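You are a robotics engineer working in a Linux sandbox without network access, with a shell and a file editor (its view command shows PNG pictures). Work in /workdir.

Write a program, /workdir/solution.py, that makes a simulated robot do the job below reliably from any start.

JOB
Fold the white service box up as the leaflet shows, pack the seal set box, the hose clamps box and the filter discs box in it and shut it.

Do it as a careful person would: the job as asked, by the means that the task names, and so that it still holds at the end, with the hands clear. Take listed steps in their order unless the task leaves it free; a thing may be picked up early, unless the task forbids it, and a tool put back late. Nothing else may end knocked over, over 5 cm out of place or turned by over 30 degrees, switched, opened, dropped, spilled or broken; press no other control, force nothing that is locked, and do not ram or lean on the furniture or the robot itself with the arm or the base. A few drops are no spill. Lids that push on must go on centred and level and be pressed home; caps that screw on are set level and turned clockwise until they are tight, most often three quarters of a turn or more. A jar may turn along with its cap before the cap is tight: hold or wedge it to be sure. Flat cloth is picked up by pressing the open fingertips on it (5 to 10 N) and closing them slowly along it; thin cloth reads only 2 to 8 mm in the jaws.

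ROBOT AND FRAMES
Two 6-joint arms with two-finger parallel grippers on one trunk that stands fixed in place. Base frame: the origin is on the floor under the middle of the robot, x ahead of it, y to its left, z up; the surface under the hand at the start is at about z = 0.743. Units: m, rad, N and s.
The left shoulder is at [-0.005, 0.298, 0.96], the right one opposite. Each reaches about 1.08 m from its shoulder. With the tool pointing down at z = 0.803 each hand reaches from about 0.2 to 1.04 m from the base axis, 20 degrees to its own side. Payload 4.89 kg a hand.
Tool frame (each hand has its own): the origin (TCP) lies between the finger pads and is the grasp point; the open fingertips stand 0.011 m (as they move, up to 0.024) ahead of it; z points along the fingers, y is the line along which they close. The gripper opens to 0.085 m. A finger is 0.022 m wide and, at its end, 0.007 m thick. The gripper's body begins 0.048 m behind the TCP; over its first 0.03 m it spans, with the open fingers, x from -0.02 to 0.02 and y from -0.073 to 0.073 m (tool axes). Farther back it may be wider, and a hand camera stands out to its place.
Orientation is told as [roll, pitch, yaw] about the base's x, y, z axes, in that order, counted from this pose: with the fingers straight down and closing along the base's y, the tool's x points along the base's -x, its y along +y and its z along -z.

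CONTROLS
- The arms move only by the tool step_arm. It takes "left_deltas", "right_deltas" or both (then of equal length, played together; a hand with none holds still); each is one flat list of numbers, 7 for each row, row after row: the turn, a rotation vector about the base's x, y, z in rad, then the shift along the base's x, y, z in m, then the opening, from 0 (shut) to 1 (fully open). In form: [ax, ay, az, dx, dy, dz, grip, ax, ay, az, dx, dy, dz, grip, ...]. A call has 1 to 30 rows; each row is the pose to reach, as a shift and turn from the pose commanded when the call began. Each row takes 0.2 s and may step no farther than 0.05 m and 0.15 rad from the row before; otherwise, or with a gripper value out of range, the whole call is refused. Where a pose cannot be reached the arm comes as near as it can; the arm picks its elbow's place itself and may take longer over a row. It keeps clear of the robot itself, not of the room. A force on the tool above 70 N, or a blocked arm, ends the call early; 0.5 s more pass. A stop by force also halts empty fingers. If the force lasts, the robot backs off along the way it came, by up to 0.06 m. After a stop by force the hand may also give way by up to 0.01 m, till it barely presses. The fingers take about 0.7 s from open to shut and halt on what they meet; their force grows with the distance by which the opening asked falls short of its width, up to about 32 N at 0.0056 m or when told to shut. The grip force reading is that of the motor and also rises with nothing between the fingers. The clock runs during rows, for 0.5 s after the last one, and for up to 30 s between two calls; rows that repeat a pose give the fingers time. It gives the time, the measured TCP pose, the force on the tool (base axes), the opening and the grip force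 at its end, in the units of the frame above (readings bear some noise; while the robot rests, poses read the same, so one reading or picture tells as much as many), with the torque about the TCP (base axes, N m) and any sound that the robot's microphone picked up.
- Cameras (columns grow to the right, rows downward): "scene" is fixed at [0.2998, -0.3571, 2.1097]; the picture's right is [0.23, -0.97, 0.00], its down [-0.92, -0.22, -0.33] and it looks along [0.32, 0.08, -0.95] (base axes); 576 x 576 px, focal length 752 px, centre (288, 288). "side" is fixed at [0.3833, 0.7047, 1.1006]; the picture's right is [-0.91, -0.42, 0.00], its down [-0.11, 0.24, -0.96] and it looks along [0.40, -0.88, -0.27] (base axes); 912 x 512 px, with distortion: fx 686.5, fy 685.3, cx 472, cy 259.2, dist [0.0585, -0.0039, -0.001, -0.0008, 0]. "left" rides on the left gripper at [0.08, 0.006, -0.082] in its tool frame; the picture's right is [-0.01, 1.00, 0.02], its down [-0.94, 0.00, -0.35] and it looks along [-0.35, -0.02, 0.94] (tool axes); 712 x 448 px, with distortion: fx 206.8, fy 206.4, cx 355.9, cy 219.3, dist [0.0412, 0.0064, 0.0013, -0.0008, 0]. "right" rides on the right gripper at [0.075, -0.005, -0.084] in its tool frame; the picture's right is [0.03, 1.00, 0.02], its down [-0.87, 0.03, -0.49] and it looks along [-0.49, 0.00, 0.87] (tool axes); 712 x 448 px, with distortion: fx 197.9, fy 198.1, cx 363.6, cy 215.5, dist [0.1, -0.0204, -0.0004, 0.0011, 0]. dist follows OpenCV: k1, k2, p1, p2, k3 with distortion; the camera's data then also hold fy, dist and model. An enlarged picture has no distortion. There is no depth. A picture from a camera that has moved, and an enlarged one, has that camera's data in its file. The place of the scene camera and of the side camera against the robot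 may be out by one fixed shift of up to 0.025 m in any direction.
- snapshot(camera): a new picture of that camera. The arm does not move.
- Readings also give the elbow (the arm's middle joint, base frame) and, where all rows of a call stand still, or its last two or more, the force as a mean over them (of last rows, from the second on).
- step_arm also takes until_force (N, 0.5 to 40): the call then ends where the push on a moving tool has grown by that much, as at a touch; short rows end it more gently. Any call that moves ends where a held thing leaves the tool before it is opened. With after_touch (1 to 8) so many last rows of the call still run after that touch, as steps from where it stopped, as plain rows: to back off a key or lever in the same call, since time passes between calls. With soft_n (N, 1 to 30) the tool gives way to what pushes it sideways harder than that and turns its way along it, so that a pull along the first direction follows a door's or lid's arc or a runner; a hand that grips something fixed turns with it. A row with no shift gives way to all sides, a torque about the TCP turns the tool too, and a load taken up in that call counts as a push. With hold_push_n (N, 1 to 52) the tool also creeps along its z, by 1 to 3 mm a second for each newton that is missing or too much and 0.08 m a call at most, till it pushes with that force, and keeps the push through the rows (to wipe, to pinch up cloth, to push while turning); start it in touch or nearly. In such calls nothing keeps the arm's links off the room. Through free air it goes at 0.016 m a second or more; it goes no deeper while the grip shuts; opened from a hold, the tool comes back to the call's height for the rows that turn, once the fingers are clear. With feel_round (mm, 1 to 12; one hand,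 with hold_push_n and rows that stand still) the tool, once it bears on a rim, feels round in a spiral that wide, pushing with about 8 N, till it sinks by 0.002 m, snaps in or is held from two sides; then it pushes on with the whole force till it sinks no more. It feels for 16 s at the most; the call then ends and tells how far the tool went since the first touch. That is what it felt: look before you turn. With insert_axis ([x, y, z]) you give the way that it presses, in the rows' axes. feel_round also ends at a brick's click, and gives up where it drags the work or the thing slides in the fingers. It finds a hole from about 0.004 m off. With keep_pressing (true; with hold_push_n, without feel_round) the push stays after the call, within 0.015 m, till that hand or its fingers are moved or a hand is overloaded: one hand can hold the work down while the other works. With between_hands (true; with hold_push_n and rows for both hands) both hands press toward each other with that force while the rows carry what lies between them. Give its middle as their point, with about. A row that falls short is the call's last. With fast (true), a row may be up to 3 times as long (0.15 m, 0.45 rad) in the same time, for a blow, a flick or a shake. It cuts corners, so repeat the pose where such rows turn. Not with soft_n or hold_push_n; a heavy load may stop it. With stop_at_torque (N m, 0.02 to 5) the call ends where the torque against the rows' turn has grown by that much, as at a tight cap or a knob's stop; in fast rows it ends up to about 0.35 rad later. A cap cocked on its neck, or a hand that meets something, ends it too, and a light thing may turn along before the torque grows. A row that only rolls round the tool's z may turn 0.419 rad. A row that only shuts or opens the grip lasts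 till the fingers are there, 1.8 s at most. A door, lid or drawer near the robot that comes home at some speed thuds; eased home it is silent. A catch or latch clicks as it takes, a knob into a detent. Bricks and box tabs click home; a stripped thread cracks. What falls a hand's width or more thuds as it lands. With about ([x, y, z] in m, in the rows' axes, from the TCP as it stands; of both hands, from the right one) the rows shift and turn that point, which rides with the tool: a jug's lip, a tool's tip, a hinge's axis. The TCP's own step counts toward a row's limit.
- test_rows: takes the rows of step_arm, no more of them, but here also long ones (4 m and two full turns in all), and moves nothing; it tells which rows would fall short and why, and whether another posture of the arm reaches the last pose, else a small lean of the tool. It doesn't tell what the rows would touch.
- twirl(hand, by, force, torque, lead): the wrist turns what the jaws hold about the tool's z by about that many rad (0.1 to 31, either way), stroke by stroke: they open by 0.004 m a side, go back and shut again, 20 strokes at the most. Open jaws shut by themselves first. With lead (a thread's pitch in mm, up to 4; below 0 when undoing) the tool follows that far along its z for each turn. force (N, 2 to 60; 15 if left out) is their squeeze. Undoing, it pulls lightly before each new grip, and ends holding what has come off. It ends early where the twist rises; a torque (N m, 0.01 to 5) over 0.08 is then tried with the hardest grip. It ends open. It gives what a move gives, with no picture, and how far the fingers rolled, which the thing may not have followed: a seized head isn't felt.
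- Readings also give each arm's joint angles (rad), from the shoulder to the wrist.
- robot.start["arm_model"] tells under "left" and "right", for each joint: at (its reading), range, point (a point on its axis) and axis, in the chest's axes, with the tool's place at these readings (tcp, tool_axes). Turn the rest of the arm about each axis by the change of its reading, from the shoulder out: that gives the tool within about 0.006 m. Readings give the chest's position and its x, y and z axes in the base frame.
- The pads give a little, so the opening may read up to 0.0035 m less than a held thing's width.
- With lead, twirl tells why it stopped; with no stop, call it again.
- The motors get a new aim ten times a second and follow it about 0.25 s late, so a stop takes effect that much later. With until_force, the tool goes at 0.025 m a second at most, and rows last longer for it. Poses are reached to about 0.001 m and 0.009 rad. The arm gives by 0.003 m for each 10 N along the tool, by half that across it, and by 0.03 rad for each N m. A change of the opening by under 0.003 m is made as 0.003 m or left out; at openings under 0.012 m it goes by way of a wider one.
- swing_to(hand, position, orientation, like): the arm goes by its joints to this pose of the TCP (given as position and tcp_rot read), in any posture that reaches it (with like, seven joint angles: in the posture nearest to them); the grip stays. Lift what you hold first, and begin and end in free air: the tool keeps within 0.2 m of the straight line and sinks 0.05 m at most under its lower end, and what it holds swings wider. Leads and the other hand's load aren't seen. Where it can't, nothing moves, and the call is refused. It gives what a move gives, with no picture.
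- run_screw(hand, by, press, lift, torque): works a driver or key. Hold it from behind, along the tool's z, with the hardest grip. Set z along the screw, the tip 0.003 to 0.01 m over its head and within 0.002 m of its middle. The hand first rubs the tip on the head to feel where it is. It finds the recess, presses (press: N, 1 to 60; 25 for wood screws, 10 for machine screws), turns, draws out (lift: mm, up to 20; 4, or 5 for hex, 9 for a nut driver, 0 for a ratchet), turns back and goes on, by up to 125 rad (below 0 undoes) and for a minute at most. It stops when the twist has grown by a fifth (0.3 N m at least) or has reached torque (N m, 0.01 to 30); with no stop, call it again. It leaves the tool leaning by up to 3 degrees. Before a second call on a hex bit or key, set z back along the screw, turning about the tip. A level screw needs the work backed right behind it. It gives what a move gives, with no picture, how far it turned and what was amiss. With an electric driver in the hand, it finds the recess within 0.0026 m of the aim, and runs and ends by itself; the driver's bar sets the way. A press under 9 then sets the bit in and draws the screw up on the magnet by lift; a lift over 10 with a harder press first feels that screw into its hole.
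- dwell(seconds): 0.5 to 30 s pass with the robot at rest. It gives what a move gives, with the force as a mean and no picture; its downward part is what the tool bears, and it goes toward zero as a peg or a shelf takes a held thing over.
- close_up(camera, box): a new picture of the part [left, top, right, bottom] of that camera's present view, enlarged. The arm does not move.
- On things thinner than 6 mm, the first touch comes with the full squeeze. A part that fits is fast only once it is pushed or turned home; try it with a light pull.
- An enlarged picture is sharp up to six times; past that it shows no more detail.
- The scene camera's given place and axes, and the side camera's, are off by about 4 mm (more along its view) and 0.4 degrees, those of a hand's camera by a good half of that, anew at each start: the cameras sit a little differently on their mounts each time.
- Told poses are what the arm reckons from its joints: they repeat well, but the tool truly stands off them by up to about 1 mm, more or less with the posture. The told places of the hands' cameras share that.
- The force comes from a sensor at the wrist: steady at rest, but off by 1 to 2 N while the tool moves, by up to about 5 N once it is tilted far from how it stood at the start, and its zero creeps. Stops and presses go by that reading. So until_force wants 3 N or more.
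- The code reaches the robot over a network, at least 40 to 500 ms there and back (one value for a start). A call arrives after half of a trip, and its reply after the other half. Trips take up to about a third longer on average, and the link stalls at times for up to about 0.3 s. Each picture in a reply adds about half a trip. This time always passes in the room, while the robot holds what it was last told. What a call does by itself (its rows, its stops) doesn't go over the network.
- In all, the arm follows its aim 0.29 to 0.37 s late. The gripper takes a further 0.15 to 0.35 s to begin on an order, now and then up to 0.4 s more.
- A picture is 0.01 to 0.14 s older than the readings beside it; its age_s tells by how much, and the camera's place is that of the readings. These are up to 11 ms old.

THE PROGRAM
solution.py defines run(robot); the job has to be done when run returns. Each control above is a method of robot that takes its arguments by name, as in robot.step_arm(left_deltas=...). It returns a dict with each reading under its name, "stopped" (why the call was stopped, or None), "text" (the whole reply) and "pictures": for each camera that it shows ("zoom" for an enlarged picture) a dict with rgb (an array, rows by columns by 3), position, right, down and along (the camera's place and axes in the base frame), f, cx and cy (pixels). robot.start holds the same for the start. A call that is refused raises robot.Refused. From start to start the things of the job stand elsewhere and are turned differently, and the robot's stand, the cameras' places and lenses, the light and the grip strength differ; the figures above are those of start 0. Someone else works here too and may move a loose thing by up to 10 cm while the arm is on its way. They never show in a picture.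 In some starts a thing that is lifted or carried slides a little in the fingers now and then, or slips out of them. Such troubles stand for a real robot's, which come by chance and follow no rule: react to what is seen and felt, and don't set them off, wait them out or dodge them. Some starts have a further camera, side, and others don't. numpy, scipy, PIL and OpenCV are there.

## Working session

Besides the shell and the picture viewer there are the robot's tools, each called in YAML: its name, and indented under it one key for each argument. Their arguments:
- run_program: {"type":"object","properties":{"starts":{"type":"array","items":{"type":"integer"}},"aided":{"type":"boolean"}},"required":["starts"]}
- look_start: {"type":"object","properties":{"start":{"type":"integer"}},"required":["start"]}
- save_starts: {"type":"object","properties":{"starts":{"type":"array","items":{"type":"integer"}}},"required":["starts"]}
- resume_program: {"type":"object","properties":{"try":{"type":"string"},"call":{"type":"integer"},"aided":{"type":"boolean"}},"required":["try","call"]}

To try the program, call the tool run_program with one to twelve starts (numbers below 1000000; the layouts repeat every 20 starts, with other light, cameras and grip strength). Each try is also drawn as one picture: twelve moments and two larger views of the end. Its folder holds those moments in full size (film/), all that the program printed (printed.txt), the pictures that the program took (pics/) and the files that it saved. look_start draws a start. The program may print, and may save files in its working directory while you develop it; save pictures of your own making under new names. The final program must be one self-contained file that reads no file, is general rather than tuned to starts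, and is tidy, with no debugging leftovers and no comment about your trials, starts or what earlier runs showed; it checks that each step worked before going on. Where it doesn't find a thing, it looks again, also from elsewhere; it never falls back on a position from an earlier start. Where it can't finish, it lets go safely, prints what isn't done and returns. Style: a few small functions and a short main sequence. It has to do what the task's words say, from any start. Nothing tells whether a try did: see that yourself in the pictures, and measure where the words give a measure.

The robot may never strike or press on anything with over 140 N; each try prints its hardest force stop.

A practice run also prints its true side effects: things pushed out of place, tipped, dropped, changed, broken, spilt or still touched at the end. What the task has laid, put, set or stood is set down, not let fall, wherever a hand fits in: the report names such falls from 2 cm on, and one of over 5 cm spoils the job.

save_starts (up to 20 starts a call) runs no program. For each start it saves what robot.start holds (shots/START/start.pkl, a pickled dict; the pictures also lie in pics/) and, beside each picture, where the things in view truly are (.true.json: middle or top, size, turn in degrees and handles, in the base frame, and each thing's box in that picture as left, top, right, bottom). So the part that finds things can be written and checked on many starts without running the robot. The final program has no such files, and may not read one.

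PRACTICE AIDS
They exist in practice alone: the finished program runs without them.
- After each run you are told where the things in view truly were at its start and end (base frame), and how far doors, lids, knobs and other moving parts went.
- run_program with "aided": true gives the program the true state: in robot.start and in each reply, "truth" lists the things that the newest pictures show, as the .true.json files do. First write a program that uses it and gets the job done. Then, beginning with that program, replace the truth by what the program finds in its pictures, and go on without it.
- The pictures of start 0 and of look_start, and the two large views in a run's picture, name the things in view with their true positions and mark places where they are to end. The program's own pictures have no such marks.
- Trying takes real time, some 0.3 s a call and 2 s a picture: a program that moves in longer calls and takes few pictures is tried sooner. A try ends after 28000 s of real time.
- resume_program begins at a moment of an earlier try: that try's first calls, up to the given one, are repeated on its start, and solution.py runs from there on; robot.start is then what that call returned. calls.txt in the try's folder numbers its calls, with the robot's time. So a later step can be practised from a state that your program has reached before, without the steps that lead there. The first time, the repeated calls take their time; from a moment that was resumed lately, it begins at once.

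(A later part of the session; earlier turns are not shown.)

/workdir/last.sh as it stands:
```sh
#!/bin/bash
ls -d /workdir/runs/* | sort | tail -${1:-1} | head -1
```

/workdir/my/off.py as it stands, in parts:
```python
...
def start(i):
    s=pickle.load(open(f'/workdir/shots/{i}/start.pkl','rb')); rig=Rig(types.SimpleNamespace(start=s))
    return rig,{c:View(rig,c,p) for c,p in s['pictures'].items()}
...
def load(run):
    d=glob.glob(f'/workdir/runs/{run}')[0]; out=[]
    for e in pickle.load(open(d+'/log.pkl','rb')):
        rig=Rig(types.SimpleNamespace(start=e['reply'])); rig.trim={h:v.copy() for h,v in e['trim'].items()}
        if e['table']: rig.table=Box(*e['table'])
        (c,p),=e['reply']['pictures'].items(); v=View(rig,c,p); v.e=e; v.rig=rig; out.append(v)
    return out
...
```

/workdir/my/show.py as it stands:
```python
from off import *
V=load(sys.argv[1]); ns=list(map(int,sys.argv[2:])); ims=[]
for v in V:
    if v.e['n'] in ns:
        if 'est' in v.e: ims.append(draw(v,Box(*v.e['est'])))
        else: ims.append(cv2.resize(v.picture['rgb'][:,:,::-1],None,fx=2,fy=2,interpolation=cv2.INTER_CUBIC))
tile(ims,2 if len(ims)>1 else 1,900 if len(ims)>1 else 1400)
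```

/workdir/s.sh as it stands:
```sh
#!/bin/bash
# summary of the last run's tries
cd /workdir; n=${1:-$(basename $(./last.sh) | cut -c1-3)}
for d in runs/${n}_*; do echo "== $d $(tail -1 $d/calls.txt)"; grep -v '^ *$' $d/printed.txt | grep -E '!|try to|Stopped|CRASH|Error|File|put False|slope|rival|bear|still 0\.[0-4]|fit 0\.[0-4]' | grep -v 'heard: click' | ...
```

run_program:
  starts: [27,28,39,22,23,25,26,29]
  aided: true

```text
start 27: the program ran to its end; ended at 234 s after 85 calls; force stops 0; side effects: none; picture: runs/061_start27/film.png
truly, at the start (base frame, m): white service box middle [0.696, -0.045, 0.741], turned 52.0 degrees; seal set box middle [0.823, -0.39, 0.749], turned -166.0 degrees; white service box inside top [0.694, -0.044, 0.743], turned 52.0 degrees; hose clamps box middle [0.966, -0.161, 0.749], turned 172.0 degrees; filter discs box middle [0.743, -0.282, 0.749], turned -25.0 degrees; white service box back wall middle [0.61, 0.023, 0.741], turned to -0.0 degrees (shut 90.0, open 0.0); white service box right back ear middle [0.692, 0.116, 0.741], turned to 0.0 degrees (shut 90.0, open 0.0); white service box lid middle [0.528, 0.087, 0.741], turned to -0.0 degrees (shut 90.0, open 0.0); white service box right lid wing middle [0.595, 0.177, 0.741], turned to 0.0 degrees (shut 90.0, open 0.0); white service box right side middle [0.773, 0.052, 0.741], turned to -0.0 degrees (shut 90.0, open 0.0); white service box left back ear middle [0.538, -0.079, 0.741], turned to 0.0 degrees (shut 90.0, open 0.0); white service box left lid wing middle [0.457, 0.002, 0.741], turned to 0.0 degrees (shut 90.0, open 0.0); white service box lid flap middle [0.451, 0.149, 0.741], turned to -0.0 degrees (shut 90.0, open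 0.0); white service box left side middle [0.619, -0.143, 0.741], turned to -0.0 degrees (shut 90.0, open 0.0); white service box front wall middle [0.781, -0.113, 0.741], turned to -0.0 degrees (shut 90.0, open 0.0); white service box right front ear middle [0.853, -0.012, 0.741], turned to -0.0 degrees (shut 90.0, open 0.0)
truly, at the end (base frame, m): white service box middle [0.632, -0.05, 0.742], turned 38.0 degrees; seal set box middle [0.823, -0.39, 0.749], turned -166.0 degrees; white service box inside top [0.631, -0.049, 0.743], turned 38.0 degrees; hose clamps box middle [0.966, -0.161, 0.749], turned 172.0 degrees; filter discs box middle [0.729, -0.297, 0.749], turned -6.0 degrees; white service box right front ear middle [0.774, -0.068, 0.773], turned to -15.8 degrees (shut 90.0, open 0.0); white service box left side middle [0.559, -0.107, 0.774], turned to 89.0 degrees (shut 90.0, open 0.0); white service box right side middle [0.705, 0.007, 0.774], turned to 86.7 degrees (shut 90.0, open 0.0); white service box right back ear middle [0.649, 0.092, 0.773], turned to -15.8 degrees (shut 90.0, open 0.0); white service box left back ear middle [0.488, -0.036, 0.774], turned to -25.2 degrees (shut 90.0, open 0.0); white service box back wall middle [0.564, 0.036, 0.742], turned to 0.0 degrees (shut 90.0, open 0.0); white service box left front ear middle [0.611, -0.193, 0.774], turned to -25.2 degrees (shut 90.0, open 0.0); white service box front wall middle [0.699, -0.136, 0.742], turned to 0.0 degrees (shut 90.0, open 0.0); white service box wall top middle [0.721, -0.165, 0.742], turned to 0.0 degrees (shut 90.0, open 0.0); white service box inner wall middle [0.743, -0.193, 0.742], turned to 0.0 degrees (shut 90.0, open 0.0); white service box lid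 middle [0.5, 0.118, 0.742], turned to -0.0 degrees (shut 90.0, open 0.0)
truly, parts that move: white service box back wall turns from 90 (shut) to 0 (open) degrees: -0 at the start, -0 to -0 on the way, 0 at the end; white service box right back ear turns from 90 (shut) to 0 (open) degrees: 0 at the start, -34.3 to 0 on the way, -15.8 at the end; white service box lid turns from 90 (shut) to 0 (open) degrees: -0 at the start, -0 to -0 on the way, -0 at the end; white service box right lid wing turns from 90 (shut) to 0 (open) degrees: 0 at the start, 0 to 0 on the way, 0 at the end; white service box right side turns from 90 (shut) to 0 (open) degrees: -0 at the start, -0 to 148.7 on the way, 86.7 at the end; white service box left back ear turns from 90 (shut) to 0 (open) degrees: 0 at the start, -49.6 to 0 on the way, -25.2 at the end; white service box left lid wing turns from 90 (shut) to 0 (open) degrees: 0 at the start, 0 to 0 on the way, 0 at the end; white service box lid flap turns from 90 (shut) to 0 (open) degrees: -0 at the start, -0 to -0 on the way, 0 at the end

start 28: the program ran to its end; ended at 1227 s after 499 calls; force stops 0; side effects: none; picture: runs/061_start28/film.png
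truly, at the start (base frame, m): white service box middle [0.539, 0.133, 0.749], turned -5.0 degrees; seal set box middle [0.786, -0.253, 0.756], turned -58.0 degrees; white service box inside top [0.539, 0.135, 0.75], turned -5.0 degrees; hose clamps box middle [0.549, -0.241, 0.756], turned -34.0 degrees; filter discs box middle [0.758, -0.083, 0.756], turned 95.0 degrees; white service box back wall middle [0.549, 0.242, 0.749], turned to -0.0 degrees (shut 90.0, open 0.0); white service box left side middle [0.415, 0.145, 0.749], turned to -0.0 degrees (shut 90.0, open 0.0); white service box right side middle [0.663, 0.122, 0.749], turned to -0.0 degrees (shut 90.0, open 0.0); white service box front wall middle [0.529, 0.025, 0.749], turned to -0.0 degrees (shut 90.0, open 0.0); white service box left back ear middle [0.425, 0.247, 0.749], turned to 0.0 degrees (shut 90.0, open 0.0); white service box right back ear middle [0.672, 0.224, 0.749], turned to 0.0 degrees (shut 90.0, open 0.0); white service box inner wall middle [0.523, -0.046, 0.749], turned to -0.0 degrees (shut 90.0, open 0.0); white service box wall top middle [0.526, -0.011, 0.749], turned to -0.0 degrees (shut 90.0, open 0.0); white service box left front ear middle [0.406, 0.042, 0.749], turned to -0.0 degrees (shut 90.0, open 0.0); white service box right front ear middle [0.653, 0.02, 0.749], turned to -0.0 degrees (shut 90.0, open 0.0); white service box lid middle [0.558, 0.346, 0.749], turned to -0.0 degrees (shut 90.0, open 0.0)
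truly, at the end (base frame, m): white service box middle [0.566, 0.16, 0.749], turned 9.0 degrees; seal set box middle [0.516, 0.154, 0.759], turned 99.0 degrees; white service box inside top [0.565, 0.161, 0.75], turned 9.0 degrees; hose clamps box middle [0.586, 0.199, 0.759], turned 9.0 degrees; filter discs box middle [0.592, 0.139, 0.759], turned -81.0 degrees; white service box lid middle [0.564, 0.167, 0.812], turned to 93.4 degrees (shut 90.0, open 0.0); white service box back wall middle [0.553, 0.236, 0.781], turned to 88.2 degrees (shut 90.0, open 0.0); white service box left back ear middle [0.493, 0.221, 0.781], turned to 91.1 degrees (shut 90.0, open 0.0); white service box right back ear middle [0.615, 0.242, 0.781], turned to 89.7 degrees (shut 90.0, open 0.0); white service box wall top middle [0.577, 0.087, 0.814], turned to 89.4 degrees (shut 90.0, open 0.0); white service box left lid wing middle [0.481, 0.15, 0.787], turned to 95.1 degrees (shut 90.0, open 0.0); white service box right lid wing middle [0.648, 0.178, 0.787], turned to 95.3 degrees (shut 90.0, open 0.0); white service box left side middle [0.475, 0.145, 0.781], turned to 90.0 degrees (shut 90.0, open 0.0); white service box right side middle [0.656, 0.175, 0.781], turned to 89.6 degrees (shut 90.0, open 0.0); white service box lid flap middle [0.576, 0.095, 0.782], turned to 86.5 degrees (shut 90.0, open 0.0); white service box front wall middle [0.578, 0.084, 0.781], turned to 89.6 degrees (shut 90.0, open 0.0)
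truly, parts that move: white service box back wall turns from 90 (shut) to 0 (open) degrees: -0 at the start, -0 to 90.4 on the way, 88.2 at the end; white service box left side turns from 90 (shut) to 0 (open) degrees: -0 at the start, -0 to 150.1 on the way, 90 at the end; white service box right side turns from 90 (shut) to 0 (open) degrees: -0 at the start, -0 to 148.9 on the way, 89.6 at the end; white service box front wall turns from 90 (shut) to 0 (open) degrees: -0 at the start, -0 to 90.5 on the way, 89.6 at the end; white service box left back ear turns from 90 (shut) to 0 (open) degrees: 0 at the start, -40.2 to 160.1 on the way, 91.1 at the end; white service box right back ear turns from 90 (shut) to 0 (open) degrees: 0 at the start, -35 to 161 on the way, 89.7 at the end; white service box inner wall turns from 90 (shut) to 0 (open) degrees: -0 at the start, -0.3 to 108.9 on the way, 90 at the end; white service box wall top turns from 90 (shut) to 0 (open) degrees: -0 at the start, -0.6 to 97.4 on the way, 89.4 at the end

start 39: the program ran to its end; ended at 1270 s after 504 calls; force stops 0; side effects: none; picture: runs/061_start39/film.png
truly, at the start (base frame, m): white service box middle [0.748, 0.003, 0.751], turned -11.0 degrees; seal set box middle [0.729, -0.309, 0.759], turned 50.0 degrees; white service box inside top [0.748, 0.005, 0.753], turned -11.0 degrees; hose clamps box middle [0.617, -0.395, 0.759], turned -98.0 degrees; filter discs box middle [0.885, -0.276, 0.758], turned 67.0 degrees; white service box left side middle [0.626, 0.027, 0.751], turned to -0.0 degrees (shut 90.0, open 0.0); white service box left back ear middle [0.646, 0.128, 0.751], turned to 0.0 degrees (shut 90.0, open 0.0); white service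 box left front ear middle [0.606, -0.074, 0.751], turned to -0.0 degrees (shut 90.0, open 0.0); white service box back wall middle [0.769, 0.11, 0.751], turned to -0.0 degrees (shut 90.0, open 0.0); white service box front wall middle [0.727, -0.104, 0.751], turned to -0.0 degrees (shut 90.0, open 0.0); white service box left lid wing middle [0.68, 0.237, 0.751], turned to 0.0 degrees (shut 90.0, open 0.0); white service box wall top middle [0.72, -0.139, 0.751], turned to -0.0 degrees (shut 90.0, open 0.0); white service box lid middle [0.789, 0.213, 0.751], turned to -0.0 degrees (shut 90.0, open 0.0); white service box inner wall middle [0.713, -0.174, 0.751], turned to -0.0 degrees (shut 90.0, open 0.0); white service box right side middle [0.87, -0.021, 0.751], turned to -0.0 degrees (shut 90.0, open 0.0); white service box right back ear middle [0.889, 0.08, 0.751], turned to 0.0 degrees (shut 90.0, open 0.0)
truly, at the end (base frame, m): white service box middle [0.684, 0.041, 0.751], turned -7.0 degrees; seal set box middle [0.643, 0.048, 0.762], turned -97.0 degrees; white service box inside top [0.684, 0.043, 0.753], turned -7.0 degrees; hose clamps box middle [0.716, 0.072, 0.762], turned -7.0 degrees; filter discs box middle [0.707, 0.013, 0.761], turned -97.0 degrees; white service box lid middle [0.685, 0.048, 0.814], turned to 93.7 degrees (shut 90.0, open 0.0); white service box back wall middle [0.693, 0.118, 0.784], turned to 88.3 degrees (shut 90.0, open 0.0); white service box right back ear middle [0.754, 0.106, 0.784], turned to 91.6 degrees (shut 90.0, open 0.0); white service box left back ear middle [0.631, 0.121, 0.784], turned to 91.6 degrees (shut 90.0, open 0.0); white service box wall top middle [0.675, -0.032, 0.816], turned to 88.9 degrees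 (shut 90.0, open 0.0); white service box right lid wing middle [0.769, 0.035, 0.789], turned to 94.9 degrees (shut 90.0, open 0.0); white service box left lid wing middle [0.6, 0.056, 0.789], turned to 94.9 degrees (shut 90.0, open 0.0); white service box right side middle [0.775, 0.03, 0.784], turned to 89.7 degrees (shut 90.0, open 0.0); white service box left side middle [0.593, 0.052, 0.784], turned to 89.9 degrees (shut 90.0, open 0.0); white service box lid flap middle [0.676, -0.023, 0.783], turned to 86.2 degrees (shut 90.0, open 0.0); white service box front wall middle [0.675, -0.035, 0.784], turned to 89.6 degrees (shut 90.0, open 0.0)
truly, parts that move: white service box left side turns from 90 (shut) to 0 (open) degrees: -0 at the start, -0 to 152.5 on the way, 89.9 at the end; white service box left back ear turns from 90 (shut) to 0 (open) degrees: 0 at the start, -49.6 to 159.9 on the way, 91.6 at the end; white service box left front ear turns from 90 (shut) to 0 (open) degrees: -0 at the start, -49.6 to 160.1 on the way, 89.6 at the end; white service box back wall turns from 90 (shut) to 0 (open) degrees: -0 at the start, -0 to 90.5 on the way, 88.3 at the end; white service box front wall turns from 90 (shut) to 0 (open) degrees: -0 at the start, -0 to 90.5 on the way, 89.6 at the end; white service box left lid wing turns from 90 (shut) to 0 (open) degrees: 0 at the start, 0 to 161.7 on the way, 94.9 at the end; white service box wall top turns from 90 (shut) to 0 (open) degrees: -0 at the start, -0.1 to 96.9 on the way, 88.9 at the end; white service box lid turns from 90 (shut) to 0 (open) degrees: -0 at the start, -0 to 93.7 on the way, 93.7 at the end

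start 22: the program ran to its end; ended at 1157 s after 458 calls; force stops 0; side effects: none; picture: runs/061_start22/film.png
truly, at the start (base frame, m): white service box middle [0.732, -0.122, 0.732], turned -3.0 degrees; seal set box middle [0.639, -0.434, 0.74], turned -177.0 degrees; white service box inside top [0.732, -0.121, 0.734], turned -3.0 degrees; hose clamps box middle [0.809, -0.402, 0.739], turned 60.0 degrees; filter discs box middle [0.549, -0.335, 0.739], turned -91.0 degrees; white service box left lid wing middle [0.631, 0.1, 0.732], turned to 0.0 degrees (shut 90.0, open 0.0); white service box left back ear middle [0.613, -0.014, 0.732], turned to 0.0 degrees (shut 90.0, open 0.0); white service box lid middle [0.742, 0.091, 0.732], turned to -0.0 degrees (shut 90.0, open 0.0); white service box back wall middle [0.737, -0.013, 0.732], turned to -0.0 degrees (shut 90.0, open 0.0); white service box lid flap middle [0.747, 0.19, 0.732], turned to -0.0 degrees (shut 90.0, open 0.0); white service box left side middle [0.608, -0.116, 0.732], turned to -0.0 degrees (shut 90.0, open 0.0); white service box right lid wing middle [0.854, 0.089, 0.732], turned to 0.0 degrees (shut 90.0, open 0.0); white service box right back ear middle [0.861, -0.026, 0.732], turned to 0.0 degrees (shut 90.0, open 0.0); white service box left front ear middle [0.603, -0.219, 0.732], turned to -0.0 degrees (shut 90.0, open 0.0); white service box right side middle [0.856, -0.128, 0.732], turned to -0.0 degrees (shut 90.0, open 0.0); white service box front wall middle [0.727, -0.231, 0.732], turned to -0.0 degrees (shut 90.0, open 0.0)
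truly, at the end (base frame, m): white service box middle [0.611, 0.046, 0.732], turned -6.0 degrees; seal set box middle [0.559, 0.052, 0.743], turned -95.0 degrees; white service box inside top [0.611, 0.047, 0.734], turned -6.0 degrees; hose clamps box middle [0.643, 0.078, 0.742], turned 174.0 degrees; filter discs box middle [0.633, 0.019, 0.742], turned 84.0 degrees; white service box lid middle [0.612, 0.053, 0.795], turned to 93.7 degrees (shut 90.0, open 0.0); white service box back wall middle [0.619, 0.123, 0.765], turned to 88.2 degrees (shut 90.0, open 0.0); white service box right back ear middle [0.68, 0.112, 0.765], turned to 90.9 degrees (shut 90.0, open 0.0); white service box left back ear middle [0.557, 0.124, 0.765], turned to 91.0 degrees (shut 90.0, open 0.0); white service box right lid wing middle [0.696, 0.041, 0.77], turned to 94.3 degrees (shut 90.0, open 0.0); white service box left lid wing middle [0.527, 0.059, 0.77], turned to 94.6 degrees (shut 90.0, open 0.0); white service box wall top middle [0.603, -0.027, 0.797], turned to 87.9 degrees (shut 90.0, open 0.0); white service box right side middle [0.702, 0.036, 0.765], turned to 89.7 degrees (shut 90.0, open 0.0); white service box left side middle [0.52, 0.055, 0.765], turned to 90.2 degrees (shut 90.0, open 0.0); white service box lid flap middle [0.604, -0.019, 0.764], turned to 86.2 degrees (shut 90.0, open 0.0); white service box inner wall middle [0.604, -0.024, 0.765], turned to 91.4 degrees (shut 90.0, open 0.0)
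truly, parts that move: white service box left lid wing turns from 90 (shut) to 0 (open) degrees: 0 at the start, 0 to 161.4 on the way, 94.6 at the end; white service box left back ear turns from 90 (shut) to 0 (open) degrees: 0 at the start, -48.2 to 159.1 on the way, 91 at the end; white service box lid turns from 90 (shut) to 0 (open) degrees: -0 at the start, -0 to 93.7 on the way, 93.7 at the end; white service box back wall turns from 90 (shut) to 0 (open) degrees: -0 at the start, -0 to 90.5 on the way, 88.2 at the end; white service box lid flap turns from 90 (shut) to 0 (open) degrees: -0 at the start, -0 to 110.8 on the way, 86.2 at the end; white service box left side turns from 90 (shut) to 0 (open) degrees: -0 at the start, -0 to 152.1 on the way, 90.2 at the end; white service box right lid wing turns from 90 (shut) to 0 (open) degrees: 0 at the start, 0 to 160.8 on the way, 94.3 at the end; white service box right back ear turns from 90 (shut) to 0 (open) degrees: 0 at the start, -27.9 to 163.1 on the way, 90.9 at the end

start 23: the program ran to its end; ended at 1087 s after 403 calls; force stops 0; side effects: none; picture: runs/061_start23/film.png
truly, at the start (base frame, m): white service box middle [0.646, 0.102, 0.734], turned 6.0 degrees; seal set box middle [0.606, -0.337, 0.741], turned 49.0 degrees; white service box inside top [0.645, 0.104, 0.735], turned 6.0 degrees; hose clamps box middle [0.832, -0.131, 0.741], turned -121.0 degrees; filter discs box middle [0.743, -0.172, 0.741], turned 56.0 degrees; white service box back wall middle [0.634, 0.211, 0.734], turned to -0.0 degrees (shut 90.0, open 0.0); white service box lid middle [0.623, 0.314, 0.734], turned to -0.0 degrees (shut 90.0, open 0.0); white service box right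 lid wing middle [0.734, 0.329, 0.734], turned to 0.0 degrees (shut 90.0, open 0.0); white service box right back ear middle [0.758, 0.217, 0.734], turned to 0.0 degrees (shut 90.0, open 0.0); white service box left lid wing middle [0.512, 0.306, 0.734], turned to 0.0 degrees (shut 90.0, open 0.0); white service box lid flap middle [0.613, 0.413, 0.734], turned to -0.0 degrees (shut 90.0, open 0.0); white service box left back ear middle [0.512, 0.191, 0.734], turned to 0.0 degrees (shut 90.0, open 0.0); white service box right side middle [0.769, 0.115, 0.734], turned to -0.0 degrees (shut 90.0, open 0.0); white service box left side middle [0.522, 0.089, 0.734], turned to -0.0 degrees (shut 90.0, open 0.0); white service box front wall middle [0.657, -0.007, 0.734], turned to -0.0 degrees (shut 90.0, open 0.0); white service box right front ear middle [0.78, 0.013, 0.734], turned to -0.0 degrees (shut 90.0, open 0.0)
truly, at the end (base frame, m): white service box middle [0.648, 0.094, 0.734], turned 1.0 degrees; seal set box middle [0.6, 0.096, 0.744], turned -88.0 degrees; white service box inside top [0.648, 0.096, 0.735], turned 1.0 degrees; hose clamps box middle [0.677, 0.133, 0.744], turned 2.0 degrees; filter discs box middle [0.674, 0.071, 0.744], turned -89.0 degrees; white service box lid middle [0.648, 0.101, 0.797], turned to 93.3 degrees (shut 90.0, open 0.0); white service box back wall middle [0.646, 0.171, 0.766], turned to 88.2 degrees (shut 90.0, open 0.0); white service box right back ear middle [0.709, 0.168, 0.766], turned to 90.8 degrees (shut 90.0, open 0.0); white service box left back ear middle [0.584, 0.165, 0.766], turned to 90.8 degrees (shut 90.0, open 0.0); white service box right lid wing middle [0.733, 0.1, 0.772], turned to 94.2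 degrees (shut 90.0, open 0.0); white service box left lid wing middle [0.563, 0.096, 0.772], turned to 94.9 degrees (shut 90.0, open 0.0); white service box wall top middle [0.65, 0.02, 0.799], turned to 88.1 degrees (shut 90.0, open 0.0); white service box right side middle [0.74, 0.096, 0.766], turned to 89.6 degrees (shut 90.0, open 0.0); white service box left side middle [0.556, 0.092, 0.766], turned to 89.6 degrees (shut 90.0, open 0.0); white service box lid flap middle [0.649, 0.029, 0.767], turned to 86.6 degrees (shut 90.0, open 0.0); white service box inner wall middle [0.65, 0.024, 0.767], turned to 91.2 degrees (shut 90.0, open 0.0)
truly, parts that move: white service box back wall turns from 90 (shut) to 0 (open) degrees: -0 at the start, -0 to 90.5 on the way, 88.2 at the end; white service box lid turns from 90 (shut) to 0 (open) degrees: -0 at the start, -0 to 93.3 on the way, 93.3 at the end; white service box right lid wing turns from 90 (shut) to 0 (open) degrees: 0 at the start, 0 to 160.4 on the way, 94.2 at the end; white service box right back ear turns from 90 (shut) to 0 (open) degrees: 0 at the start, -27.9 to 160.6 on the way, 90.8 at the end; white service box left lid wing turns from 90 (shut) to 0 (open) degrees: 0 at the start, 0 to 161.6 on the way, 94.9 at the end; white service box lid flap turns from 90 (shut) to 0 (open) degrees: -0 at the start, -0 to 112.8 on the way, 86.6 at the end; white service box left back ear turns from 90 (shut) to 0 (open) degrees: 0 at the start, -45 to 159.7 on the way, 90.8 at the end; white service box right side turns from 90 (shut) to 0 (open) degrees: -0 at the start, -0 to 147.2 on the way, 89.6 at the end

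start 25: the program ran to its end; ended at 1233 s after 491 calls; force stops 0; side effects: none; picture: runs/061_start25/film.png
truly, at the start (base frame, m): white service box middle [0.629, 0.098, 0.744], turned -21.0 degrees; seal set box middle [0.573, -0.334, 0.751], turned -20.0 degrees; white service box inside top [0.63, 0.1, 0.746], turned -21.0 degrees; hose clamps box middle [0.643, -0.253, 0.752], turned 22.0 degrees; filter discs box middle [0.511, -0.172, 0.752], turned -162.0 degrees; white service box left side middle [0.513, 0.142, 0.744], turned to -0.0 degrees (shut 90.0, open 0.0); white service box left back ear middle [0.55, 0.238, 0.744], turned to 0.0 degrees (shut 90.0, open 0.0); white service box left front ear middle [0.477, 0.046, 0.744], turned to -0.0 degrees (shut 90.0, open 0.0); white service box back wall middle [0.668, 0.2, 0.744], turned to -0.0 degrees (shut 90.0, open 0.0); white service box front wall middle [0.59, -0.004, 0.744], turned to -0.0 degrees (shut 90.0, open 0.0); white service box wall top middle [0.577, -0.037, 0.744], turned to -0.0 degrees (shut 90.0, open 0.0); white service box left lid wing middle [0.602, 0.341, 0.744], turned to 0.0 degrees (shut 90.0, open 0.0); white service box inner wall middle [0.565, -0.07, 0.744], turned to -0.0 degrees (shut 90.0, open 0.0); white service box lid middle [0.705, 0.298, 0.744], turned to -0.0 degrees (shut 90.0, open 0.0); white service box right side middle [0.745, 0.054, 0.744], turned to -0.0 degrees (shut 90.0, open 0.0); white service box right back ear middle [0.781, 0.15, 0.744], turned to 0.0 degrees (shut 90.0, open 0.0)
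truly, at the end (base frame, m): white service box middle [0.553, 0.149, 0.744], turned 1.0 degrees; seal set box middle [0.504, 0.153, 0.754], turned 92.0 degrees; white service box inside top [0.553, 0.151, 0.746], turned 1.0 degrees; hose clamps box middle [0.581, 0.188, 0.755], turned 2.0 degrees; filter discs box middle [0.58, 0.126, 0.755], turned 2.0 degrees; white service box lid flap middle [0.551, 0.244, 0.947], turned to 66.4 degrees (shut 90.0, open 0.0); white service box wall top middle [0.554, 0.076, 0.809], turned to 94.0 degrees (shut 90.0, open 0.0); white service box left lid wing middle [0.466, 0.243, 0.868], turned to 94.5 degrees (shut 90.0, open 0.0); white service box right lid wing middle [0.637, 0.246, 0.868], turned to 93.5 degrees (shut 90.0, open 0.0); white service box lid middle [0.551, 0.269, 0.864], turned to 41.5 degrees (shut 90.0, open 0.0); white service box inner wall middle [0.554, 0.08, 0.777], turned to 85.4 degrees (shut 90.0, open 0.0); white service box front wall middle [0.554, 0.073, 0.777], turned to 89.6 degrees (shut 90.0, open 0.0); white service box left front ear middle [0.492, 0.075, 0.777], turned to 89.6 degrees (shut 90.0, open 0.0); white service box right front ear middle [0.616, 0.077, 0.777], turned to 89.6 degrees (shut 90.0, open 0.0); white service box left side middle [0.461, 0.148, 0.777], turned to 89.9 degrees (shut 90.0, open 0.0); white service box right side middle [0.645, 0.151, 0.777], turned to 89.8 degrees (shut 90.0, open 0.0)
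truly, parts that move: white service box left side turns from 90 (shut) to 0 (open) degrees: -0 at the start, -0 to 150.7 on the way, 89.9 at the end; white service box left back ear turns from 90 (shut) to 0 (open) degrees: 0 at the start, -42.6 to 159.2 on the way, 89.4 at the end; white service box left front ear turns from 90 (shut) to 0 (open) degrees: -0 at the start, -42.6 to 159.8 on the way, 89.6 at the end; white service box back wall turns from 90 (shut) to 0 (open) degrees: -0 at the start, -0 to 90.5 on the way, 48.4 at the end; white service box front wall turns from 90 (shut) to 0 (open) degrees: -0 at the start, -0 to 90.4 on the way, 89.6 at the end; white service box wall top turns from 90 (shut) to 0 (open) degrees: -0 at the start, -0.4 to 97.1 on the way, 94 at the end; white service box left lid wing turns from 90 (shut) to 0 (open) degrees: 0 at the start, 0 to 160.8 on the way, 94.5 at the end; white service box inner wall turns from 90 (shut) to 0 (open) degrees: -0 at the start, -0.4 to 109.5 on the way, 85.4 at the end

start 26: the program ran to its end; ended at 1196 s after 521 calls; force stops 0; side effects: none; picture: runs/061_start26/film.png
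truly, at the start (base frame, m): white service box middle [0.66, -0.043, 0.734], turned 7.0 degrees; seal set box middle [0.753, -0.327, 0.741], turned 141.0 degrees; white service box inside top [0.66, -0.042, 0.735], turned 7.0 degrees; hose clamps box middle [0.726, -0.457, 0.741], turned -166.0 degrees; filter discs box middle [0.648, -0.353, 0.742], turned -34.0 degrees; white service box back wall middle [0.646, 0.065, 0.734], turned to -0.0 degrees (shut 90.0, open 0.0); white service box lid middle [0.633, 0.168, 0.734], turned to 0.0 degrees (shut 90.0, open 0.0); white service box left back ear middle [0.524, 0.043, 0.734], turned to 0.0 degrees (shut 90.0, open 0.0); white service box left lid wing middle [0.522, 0.158, 0.734], turned to 0.0 degrees (shut 90.0, open 0.0); white service box right back ear middle [0.77, 0.074, 0.734], turned to 0.0 degrees (shut 90.0, open 0.0); white service box right lid wing middle [0.743, 0.186, 0.734], turned to 0.0 degrees (shut 90.0, open 0.0); white service box lid flap middle [0.62, 0.267, 0.734], turned to -0.0 degrees (shut 90.0, open 0.0); white service box left side middle [0.537, -0.059, 0.734], turned to 0.0 degrees (shut 90.0, open 0.0); white service box right side middle [0.783, -0.028, 0.734], turned to -0.0 degrees (shut 90.0, open 0.0); white service box inner wall middle [0.683, -0.222, 0.734], turned to -0.0 degrees (shut 90.0, open 0.0); white service box left front ear middle [0.55, -0.161, 0.734], turned to -0.0 degrees (shut 90.0, open 0.0)
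truly, at the end (base frame, m): white service box middle [0.611, 0.029, 0.734], turned -4.0 degrees; seal set box middle [0.558, 0.037, 0.744], turned -94.0 degrees; white service box inside top [0.612, 0.03, 0.735], turned -4.0 degrees; hose clamps box middle [0.641, 0.063, 0.744], turned 175.0 degrees; filter discs box middle [0.633, 0.0, 0.745], turned 175.0 degrees; white service box lid middle [0.612, 0.036, 0.797], turned to 93.3 degrees (shut 90.0, open 0.0); white service box back wall middle [0.618, 0.106, 0.766], turned to 88.2 degrees (shut 90.0, open 0.0); white service box left back ear middle [0.555, 0.106, 0.766], turned to 90.6 degrees (shut 90.0, open 0.0); white service box right back ear middle [0.679, 0.096, 0.766], turned to 90.5 degrees (shut 90.0, open 0.0); white service box left lid wing middle [0.527, 0.039, 0.772], turned to 93.9 degrees (shut 90.0, open 0.0); white service box right lid wing middle [0.697, 0.026, 0.772], turned to 94.3 degrees (shut 90.0, open 0.0); white service box wall top middle [0.606, -0.045, 0.799], turned to 89.1 degrees (shut 90.0, open 0.0); white service box left side middle [0.52, 0.036, 0.766], turned to 89.7 degrees (shut 90.0, open 0.0); white service box right side middle [0.703, 0.021, 0.766], turned to 89.6 degrees (shut 90.0, open 0.0); white service box lid flap middle [0.606, -0.036, 0.767], turned to 86.6 degrees (shut 90.0, open 0.0); white service box inner wall middle [0.606, -0.041, 0.767], turned to 90.3 degrees (shut 90.0, open 0.0)
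truly, parts that move: white service box back wall turns from 90 (shut) to 0 (open) degrees: -0 at the start, -0 to 90.5 on the way, 88.2 at the end; white service box lid turns from 90 (shut) to 0 (open) degrees: 0 at the start, 0 to 93.3 on the way, 93.3 at the end; white service box left back ear turns from 90 (shut) to 0 (open) degrees: 0 at the start, -36.7 to 161.1 on the way, 90.6 at the end; white service box left lid wing turns from 90 (shut) to 0 (open) degrees: 0 at the start, 0 to 160.3 on the way, 93.9 at the end; white service box right back ear turns from 90 (shut) to 0 (open) degrees: 0 at the start, -27.9 to 161 on the way, 90.5 at the end; white service box right lid wing turns from 90 (shut) to 0 (open) degrees: 0 at the start, 0 to 161.5 on the way, 94.3 at the end; white service box lid flap turns from 90 (shut) to 0 (open) degrees: -0 at the start, -0 to 113.8 on the way, 86.6 at the end; white service box left side turns from 90 (shut) to 0 (open) degrees: 0 at the start, 0 to 149.2 on the way, 89.7 at the end

start 29: the program ran to its end; ended at 1088 s after 446 calls; force stops 0; side effects: none; picture: runs/061_start29/film.png
truly, at the start (base frame, m): white service box middle [0.594, -0.075, 0.737], turned 18.0 degrees; seal set box middle [0.674, -0.408, 0.743], turned 143.0 degrees; white service box inside top [0.594, -0.073, 0.738], turned 18.0 degrees; hose clamps box middle [0.573, -0.41, 0.745], turned 176.0 degrees; filter discs box middle [0.475, -0.319, 0.744], turned 139.0 degrees; white service box back wall middle [0.561, 0.029, 0.737], turned to -0.0 degrees (shut 90.0, open 0.0); white service box left back ear middle [0.445, -0.015, 0.737], turned to 0.0 degrees (shut 90.0, open 0.0); white service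 box left side middle [0.476, -0.113, 0.737], turned to 0.0 degrees (shut 90.0, open 0.0); white service box right back ear middle [0.681, 0.061, 0.737], turned to 0.0 degrees (shut 90.0, open 0.0); white service box right side middle [0.712, -0.037, 0.737], turned to -0.0 degrees (shut 90.0, open 0.0); white service box lid middle [0.529, 0.128, 0.737], turned to -0.0 degrees (shut 90.0, open 0.0); white service box front wall middle [0.628, -0.179, 0.737], turned to -0.0 degrees (shut 90.0, open 0.0); white service box left lid wing middle [0.421, 0.097, 0.737], turned to 0.0 degrees (shut 90.0, open 0.0); white service box left front ear middle [0.508, -0.211, 0.737], turned to -0.0 degrees (shut 90.0, open 0.0); white service box right lid wing middle [0.634, 0.166, 0.737], turned to 0.0 degrees (shut 90.0, open 0.0); white service box wall top middle [0.639, -0.213, 0.737], turned to -0.0 degrees (shut 90.0, open 0.0)
truly, at the end (base frame, m): white service box middle [0.577, 0.071, 0.737], turned -13.0 degrees; seal set box middle [0.528, 0.086, 0.746], turned -103.0 degrees; white service box inside top [0.577, 0.072, 0.738], turned -13.0 degrees; hose clamps box middle [0.613, 0.099, 0.748], turned 166.0 degrees; filter discs box middle [0.596, 0.042, 0.747], turned -103.0 degrees; white service box lid middle [0.578, 0.078, 0.8], turned to 93.4 degrees (shut 90.0, open 0.0); white service box back wall middle [0.595, 0.146, 0.769], turned to 88.2 degrees (shut 90.0, open 0.0); white service box right back ear middle [0.654, 0.128, 0.769], turned to 90.1 degrees (shut 90.0, open 0.0); white service box left back ear middle [0.533, 0.156, 0.769], turned to 90.2 degrees (shut 90.0, open 0.0); white service box left lid wing middle [0.495, 0.094, 0.775], turned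 to 94.7 degrees (shut 90.0, open 0.0); white service box right lid wing middle [0.66, 0.055, 0.775], turned to 94.8 degrees (shut 90.0, open 0.0); white service box wall top middle [0.56, -0.001, 0.802], turned to 88.5 degrees (shut 90.0, open 0.0); white service box left side middle [0.488, 0.092, 0.769], turned to 89.8 degrees (shut 90.0, open 0.0); white service box right side middle [0.666, 0.05, 0.769], turned to 89.6 degrees (shut 90.0, open 0.0); white service box lid flap middle [0.562, 0.007, 0.77], turned to 86.5 degrees (shut 90.0, open 0.0); white service box inner wall middle [0.561, 0.003, 0.77], turned to 90.8 degrees (shut 90.0, open 0.0)
truly, parts that move: white service box back wall turns from 90 (shut) to 0 (open) degrees: -0 at the start, -0 to 90.5 on the way, 88.2 at the end; white service box left back ear turns from 90 (shut) to 0 (open) degrees: 0 at the start, -43.7 to 161.5 on the way, 90.2 at the end; white service box left side turns from 90 (shut) to 0 (open) degrees: 0 at the start, 0 to 151 on the way, 89.8 at the end; white service box right back ear turns from 90 (shut) to 0 (open) degrees: 0 at the start, -30.2 to 159.6 on the way, 90.1 at the end; white service box right side turns from 90 (shut) to 0 (open) degrees: -0 at the start, -0 to 147.7 on the way, 89.6 at the end; white service box lid turns from 90 (shut) to 0 (open) degrees: -0 at the start, -0 to 93.4 on the way, 93.4 at the end; white service box front wall turns from 90 (shut) to 0 (open) degrees: -0 at the start, -0 to 90.4 on the way, 89.6 at the end; white service box left lid wing turns from 90 (shut) to 0 (open) degrees: 0 at the start, 0 to 161.3 on the way, 94.7 at the end
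```

```bash
cd /workdir; cp -r src keep/src_061; ./s.sh 061 | head -70; grep -v '^ *$' runs/061_start27/printed.txt | tail -n +5 | head -24 | cut -c1-190
```

```text
== runs/061_start22 458 1157.0 s snapshot
[227] look fit 0.47 moved [-1.5 -4.2] err [-0.2 -0.7] 0.2
[260] look fit 0.47 moved [ 0.2 -0.1] err [ 0.1 -0.7] 0.3
[302] look fit 0.48 moved [-0.7  0.2] err [-0.5 -0.7] 0.2 ('seal', [-52.0, 0.0, 13.0], -89)
[305] look fit 0.47 moved [-0.  0.] err [-0.5 -0.7] 0.2 ('seal', [-52.0, 0.0, 13.0], -89)
[309] look fit 0.48 moved [ 0.1 -0.1] err [-0.4 -0.8] 0.3 ('seal', [-52.0, 0.0, 13.0], -89)
[347] look fit 0.49 moved [0.2 0.2] err [-0.3 -0.6] 0.2 ('seal', [-52.0, 0.0, 13.0], -89)
   still 0.49 [1.  1.6 0. ]
[387] look fit 0.49 moved [-0.3  0.1] err [-0.6 -0.5] 0.2 ('seal', [-52.0, 0.0, 13.0], -89) ('hose', [28.0, 34.0, 12.0], 180)
[390] look fit 0.48 moved [ 0.1 -0. ] err [-0.5 -0.5] 0.3 ('seal', [-52.0, 0.0, 13.0], -89) ('hose', [28.0, 34.0, 12.0], 180)
[423] look fit 0.48 moved [ 0.  -0.3] err [-0.5 -0.8] 0.3 ('seal', [-52.0, 0.0, 13.0], -89) ('hose', [28.0, 34.0, 12.0], 180) ('filt', [25.0, -24.0, 12.0], 90)
   slope -2.5 0.9860433
== runs/061_start23 403 1086.3 s snapshot
   slope -1.5 0.9901171
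== runs/061_start25 491 1232.6 s snapshot
   slope 31.0 0.06953756
The try to shut the lid did not work.
   bear -32.145871999871474
The try to shut the lid broke off: the box has moved.
   bear -31.645871999871588
The try to shut the lid broke off: the box has moved.
   bear -31.145871999871474
The try to shut the lid broke off: the box has moved.
Stopped: could not shut the lid. Not done: shut the lid.
== runs/061_start26 521 1196.0 s snapshot
   bear -3.2970119710262225
   still 0.46 [ 2.5 -1.1  0. ]
   still 0.47 [1.9 0.6 0. ]
   slope -1.5 0.96541166
== runs/061_start27 85 233.5 s snapshot
   ! 77 right hand out of reach, approached as far as the arm can: row 30 (row 30: joint 6 at its end (1 is at the shoulder); short by 0.003 m and 0.105 rad)
The try to fold an ear in broke off: a pose is out of reach.
   ! 78 right hand out of reach, approached as far as the arm can: row 2 (row 2: joint 6 at its end (1 is at the shoulder); short by 0.003 m and 0.105 rad)
The try to fold an ear in broke off: a pose is out of reach.
   ! 79 right hand out of reach, approached as far as the arm can: row 2 (row 2: joint 6 at its end (1 is at the shoulder); short by 0.003 m and 0.105 rad)
The try to fold an ear in broke off: a pose is out of reach.
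   ! 80 right hand out of reach, approached as far as the arm can: row 2 (row 2: joint 6 at its end (1 is at the shoulder); short by 0.003 m and 0.105 rad)
The try to fold an ear in broke off: a pose is out of reach.
Stopped: could not fold an ear in. Not done: fold an ear in, fold an ear in, fold an ear in, fold an ear in, raise the front wall, lock the inner wall, raise the back wal
== runs/061_start28 499 1227.3 s snapshot
67.40:0.8 67.30:1.0 67.25:0.6 67.15:1.3 67.10:1.0 67.05:1.6 67.00:1.8 66.95:2.0 66.90:0.6 66.85:1.5 66.80:2.0    ! 353 stopped in row 2 (right hand): the held thing left 
   slope -2.0 0.983877
== runs/061_start29 446 1087.5 s snapshot
   still 0.45 [-2.2  3.   0. ]
   still 0.48 [-0.2  3.   0. ]
   slope -2.0 0.9892711
== runs/061_start39 504 1269.7 s snapshot
The try to raise the front wall did not work.
   ! 458 stopped in row 2 (right hand): the held thing left the tool; the commanded pose is now the measured one
   slope -2.5 0.9902153
   still 1.00 [-1.  -0.9  0. ]
level [np.float64(740.5139002903678), np.float64(741.2139482625512)]
[27] slid t=78 FL [ 1.  -0.3  0.8] FR [ 1.6 -1.8  3.2] B=([0.632, -0.05, 0.742], 38.0, 0)
[31] look fit 0.91 moved [3.6 1.6] err [ 1.  -1.4] -0.0
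[38] look fit 0.84 moved [ 0.4 -0.2] err [ 1.4 -1.6] -0.0
   push -0.6 3.9 [9.8 0.5 3.4]
[43] first t=119 FL [-2.2  1.1 31.5] FR [12.3  1.1  1.1] sR=22 B=([0.631, -0.05, 0.741], 38.0, 0)
   push -0.6 3.9 [ 8.9 -0.2  3.8]
[46] end t=130 FL [-1.7  0.2 31.1] FR [ 8.   0.8 13.2] sR=145 efR=-21 ebR=-21
[50] look fit 0.89 moved [-0.5  0. ] err [ 1.1 -1.4] -0.0 side1 87/87 ear11 -15/-16 ear1-1 -18/-16
[57] look fit 0.88 moved [ 0.  -0.2] err [ 1.1 -1.6] -0.1
   push -4.0 1.5 [-9.2 -0.9  0.8]
[62] first t=172 FL [-0.7  1.9 29.1] FR [-10.   -0.2  -0.8] sL=22 sR=87 efR=-16 ebR=-16
   push -4.0 1.5 [-9.  -0.3  1. ]
[65] end t=183 FL [-0.7  1.2 28.8] FR [-14.3  -0.3  14.7] sL=148 efL=-29 ebL=-29
[69] look fit 0.82 moved [ 0.5 -0.4] err [ 1.3 -1.7] -0.1 side-1 90/89 ear-11 -27/-25 ear-1-1 -25/-25
[76] look fit 0.83 moved [-0.2  0.1] err [ 1.  -1.6] -0.1
   ! 77 right hand out of reach, approached as far as the arm can: row 30 (row 30: joint 6 at its end (1 is at the shoulder); short by 0.003 m and 0.105 rad)
The try to fold an ear in broke off: a pose is out of reach.
   ! 78 right hand out of reach, approached as far as the arm can: row 2 (row 2: joint 6 at its end (1 is at the shoulder); short by 0.003 m and 0.105 rad)
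The try to fold an ear in broke off: a pose is out of reach.
   ! 79 right hand out of reach, approached as far as the arm can: row 2 (row 2: joint 6 at its end (1 is at the shoulder); short by 0.003 m and 0.105 rad)
The try to fold an ear in broke off: a pose is out of reach.
   ! 80 right hand out of reach, approached as far as the arm can: row 2 (row 2: joint 6 at its end (1 is at the shoulder); short by 0.003 m and 0.105 rad)
```

```bash
cd /workdir && python3 - <<'EOF'
import pickle,numpy as np
s=pickle.load(open('shots/7/start.pkl','rb'))
for h in ('left','right'):
    m=s['arm_model'][h]; print(h,np.round(np.degrees(m['range'])).tolist(),np.round(np.degrees(m['at'])))
L=pickle.load(open('runs/061_start27/log.pkl','rb'))
for e in L[:9]+L[-2:]: r=e['reply']; print(e['n'],*[(np.round(np.degrees(r[h+'_joint angles'])).tolist(),round(np.degrees(r[h+'_tcp_rot'][2]))) for h in ('left','right')])
EOF
grep -v '^ *$' runs/061_start25/printed.txt | grep -E -A3 'level t=|250 t=|shut [0-9]|pressed' | cut -c1-200; grep -v '^ *$' runs/061_start25/printed.txt | tail -26 | head -15 | cut -c1-220; cd my; python3 show.py 061_start22 227 302
```

```text
left [[-170.0, 170.0], [-95.0, 112.0], [0.0, 0.0], [2.0, 164.0], [-66.0, 273.0], [-170.0, 170.0], [-175.0, 175.0]] [ 21.  14.   0.  90. 103.  90.  21.]
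right [[-170.0, 170.0], [-95.0, 112.0], [0.0, 0.0], [2.0, 164.0], [-66.0, 273.0], [-170.0, 170.0], [-175.0, 175.0]] [-12.  -6.   0. 110. 104.  90. -12.]
2 ([26.0, 34.0, 0.0, 67.0, 100.0, 90.0, -64.0], -90) ([-15.0, 5.0, 0.0, 109.0, 114.0, 90.0, -15.0], 0)
4 ([26.0, 34.0, 0.0, 67.0, 100.0, 90.0, 25.0], 0) ([-15.0, 5.0, 0.0, 109.0, 114.0, 90.0, -15.0], 0)
6 ([26.0, 34.0, 0.0, 67.0, 100.0, 90.0, 115.0], 90) ([-15.0, 5.0, 0.0, 109.0, 114.0, 90.0, -15.0], 0)
8 ([-6.0, -1.0, 0.0, 97.0, 96.0, 90.0, -96.0], -90) ([-15.0, 5.0, 0.0, 109.0, 114.0, 90.0, -15.0], 0)
10 ([-14.0, -2.0, 0.0, 98.0, 96.0, 90.0, -14.0], 0) ([-15.0, 5.0, 0.0, 109.0, 114.0, 90.0, -15.0], 0)
12 ([-14.0, -2.0, 0.0, 98.0, 96.0, 90.0, -14.0], 0) ([24.0, 32.0, 0.0, 70.0, 101.0, 90.0, 114.0], -90)
14 ([-14.0, -2.0, 0.0, 98.0, 96.0, 90.0, -14.0], 0) ([24.0, 31.0, 0.0, 70.0, 102.0, 90.0, 24.0], 0)
16 ([-14.0, -2.0, 0.0, 98.0, 96.0, 90.0, -14.0], 0) ([24.0, 31.0, 0.0, 70.0, 102.0, 90.0, -66.0], 90)
18 ([-14.0, -2.0, 0.0, 98.0, 96.0, 90.0, -14.0], 0) ([4.0, 45.0, 0.0, 40.0, 85.0, 90.0, -33.0], 37)
76 ([22.0, 44.0, 0.0, 110.0, 187.0, 73.0, -26.0], -52) ([9.0, 32.0, 0.0, 74.0, 97.0, 72.0, -30.0], 38)
85 ([22.0, 21.0, 0.0, 106.0, 158.0, 73.0, -26.0], -52) ([16.0, 59.0, 0.0, 19.0, 63.0, 89.0, 175.0], -159)
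[142] level t=405 FL [-0.6  2.9 30.1] FR [ 0.9 -1.1  1.2] efR=96 wt=81 iw=8
[143] 250 t=411 FL [-0.2  2.  29.7] FR [1.6 2.4 1. ] sL=90 sR=90 efL=91 efR=91 wt=97 iw=62
[144] 10 t=416 FL [-0.4  0.1 30.2] FR [-1.   4.4 -4.4] efL=90 efR=90 wt=69 iw=110 B=([0.555, 0.177, 0.744], -1.0, 0)
[145] shut 9.1 t=418 FL [-0.   0.1 30.1] FR [-2.   0.8 -2.4] wt=71 iw=109
   ! 149 heard: click, click
[151] pressed t=431 FL [ 1.  -0.1 28.8] FR [-3.3 -0.7 25.8] sR=89 wt=88 iw=91
[153] look fit 0.61 moved [1.9 0.6] err [1.8 0.4] 0.2 front 100/90 top 97/89 inner 91/91
[161] look fit 0.98 moved [-1.8  0.3] err [ 1.  -0.3] 0.1
   push -3.4 3.8 [-0.6  9.6  3.8]
[399] filter [-0.8  0.2  0.9  0.8 -0.4] [ 0.1 -1.   0.5 -0.2 -1.1] lean 0 skew 0 cost 0 0
56.68:1.2 56.03:2.4 55.98:1.0 55.93:3.0    grip 56.8 55.9 0.0566 3.0
   still 0.56 [0.  0.1 0. ]
   put True -0.7 [ 0.6 -0.3  1. ] 3.1
[429] look fit 0.56 moved [0.1 0. ] err [ 1.6 -0.5] 0.6 ('seal', [-49.0, 2.0, 12.0], 91) ('hose', [29.0, 36.0, 13.0], 1) ('filt', [26.0, -25.0, 13.0], 1)
[432] look fit 0.85 moved [-0.5  1.2] err [1.2 0.7] -0.2 ('seal', [-49.0, 2.0, 11.0], 91) ('hose', [29.0, 36.0, 12.0], 1) ('filt', [26.0, -25.0, 12.0], 1)
   still 0.55 [-0.2  3.5  0. ]
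[441] up t=1129 FL [-0.1  1.7 -1.1] FR [-0.2 -0.1 18.4] bw=86 lid=10 B=([0.553, 0.177, 0.744], -1.0, 0)
[443] 135 t=1135 FL [-0.2  3.2  2.4] FR [ 1.3 -2.6  6.3] wt=88 bw=90 lid=36 flap=61 B=([0.554, 0.174, 0.744], -1.0, 0)
[444] pinned t=1139 FL [-0.4  2.3 12.3] FR [ 1.8 -2.1  6.2] lid=52
[446] tuck t=1147 FL [-0.2  2.2 10.4] FR [ 1.5 -1.9  0.5] lid=56 wL=94 flap=114
[447] in t=1151 FL [-2.4  3.7 16.9] FR [ 1.7 -1.1 -0.1] lid=66 flap=109 B=([0.554, 0.173, 0.744], -1.0, 0)
[451] down t=1159 FL [-1.1  0.4  2.3] FR [ 2.4 -0.8  5.6] ebL=89 ebR=89 wt=94 iw=85 bw=86 lid=72 wL=95 flap=94 B=([0.555, 0.168, 0.744], -1.0, 0)
   slope 31.0 0.06953756
The try to shut the lid did not work.
```

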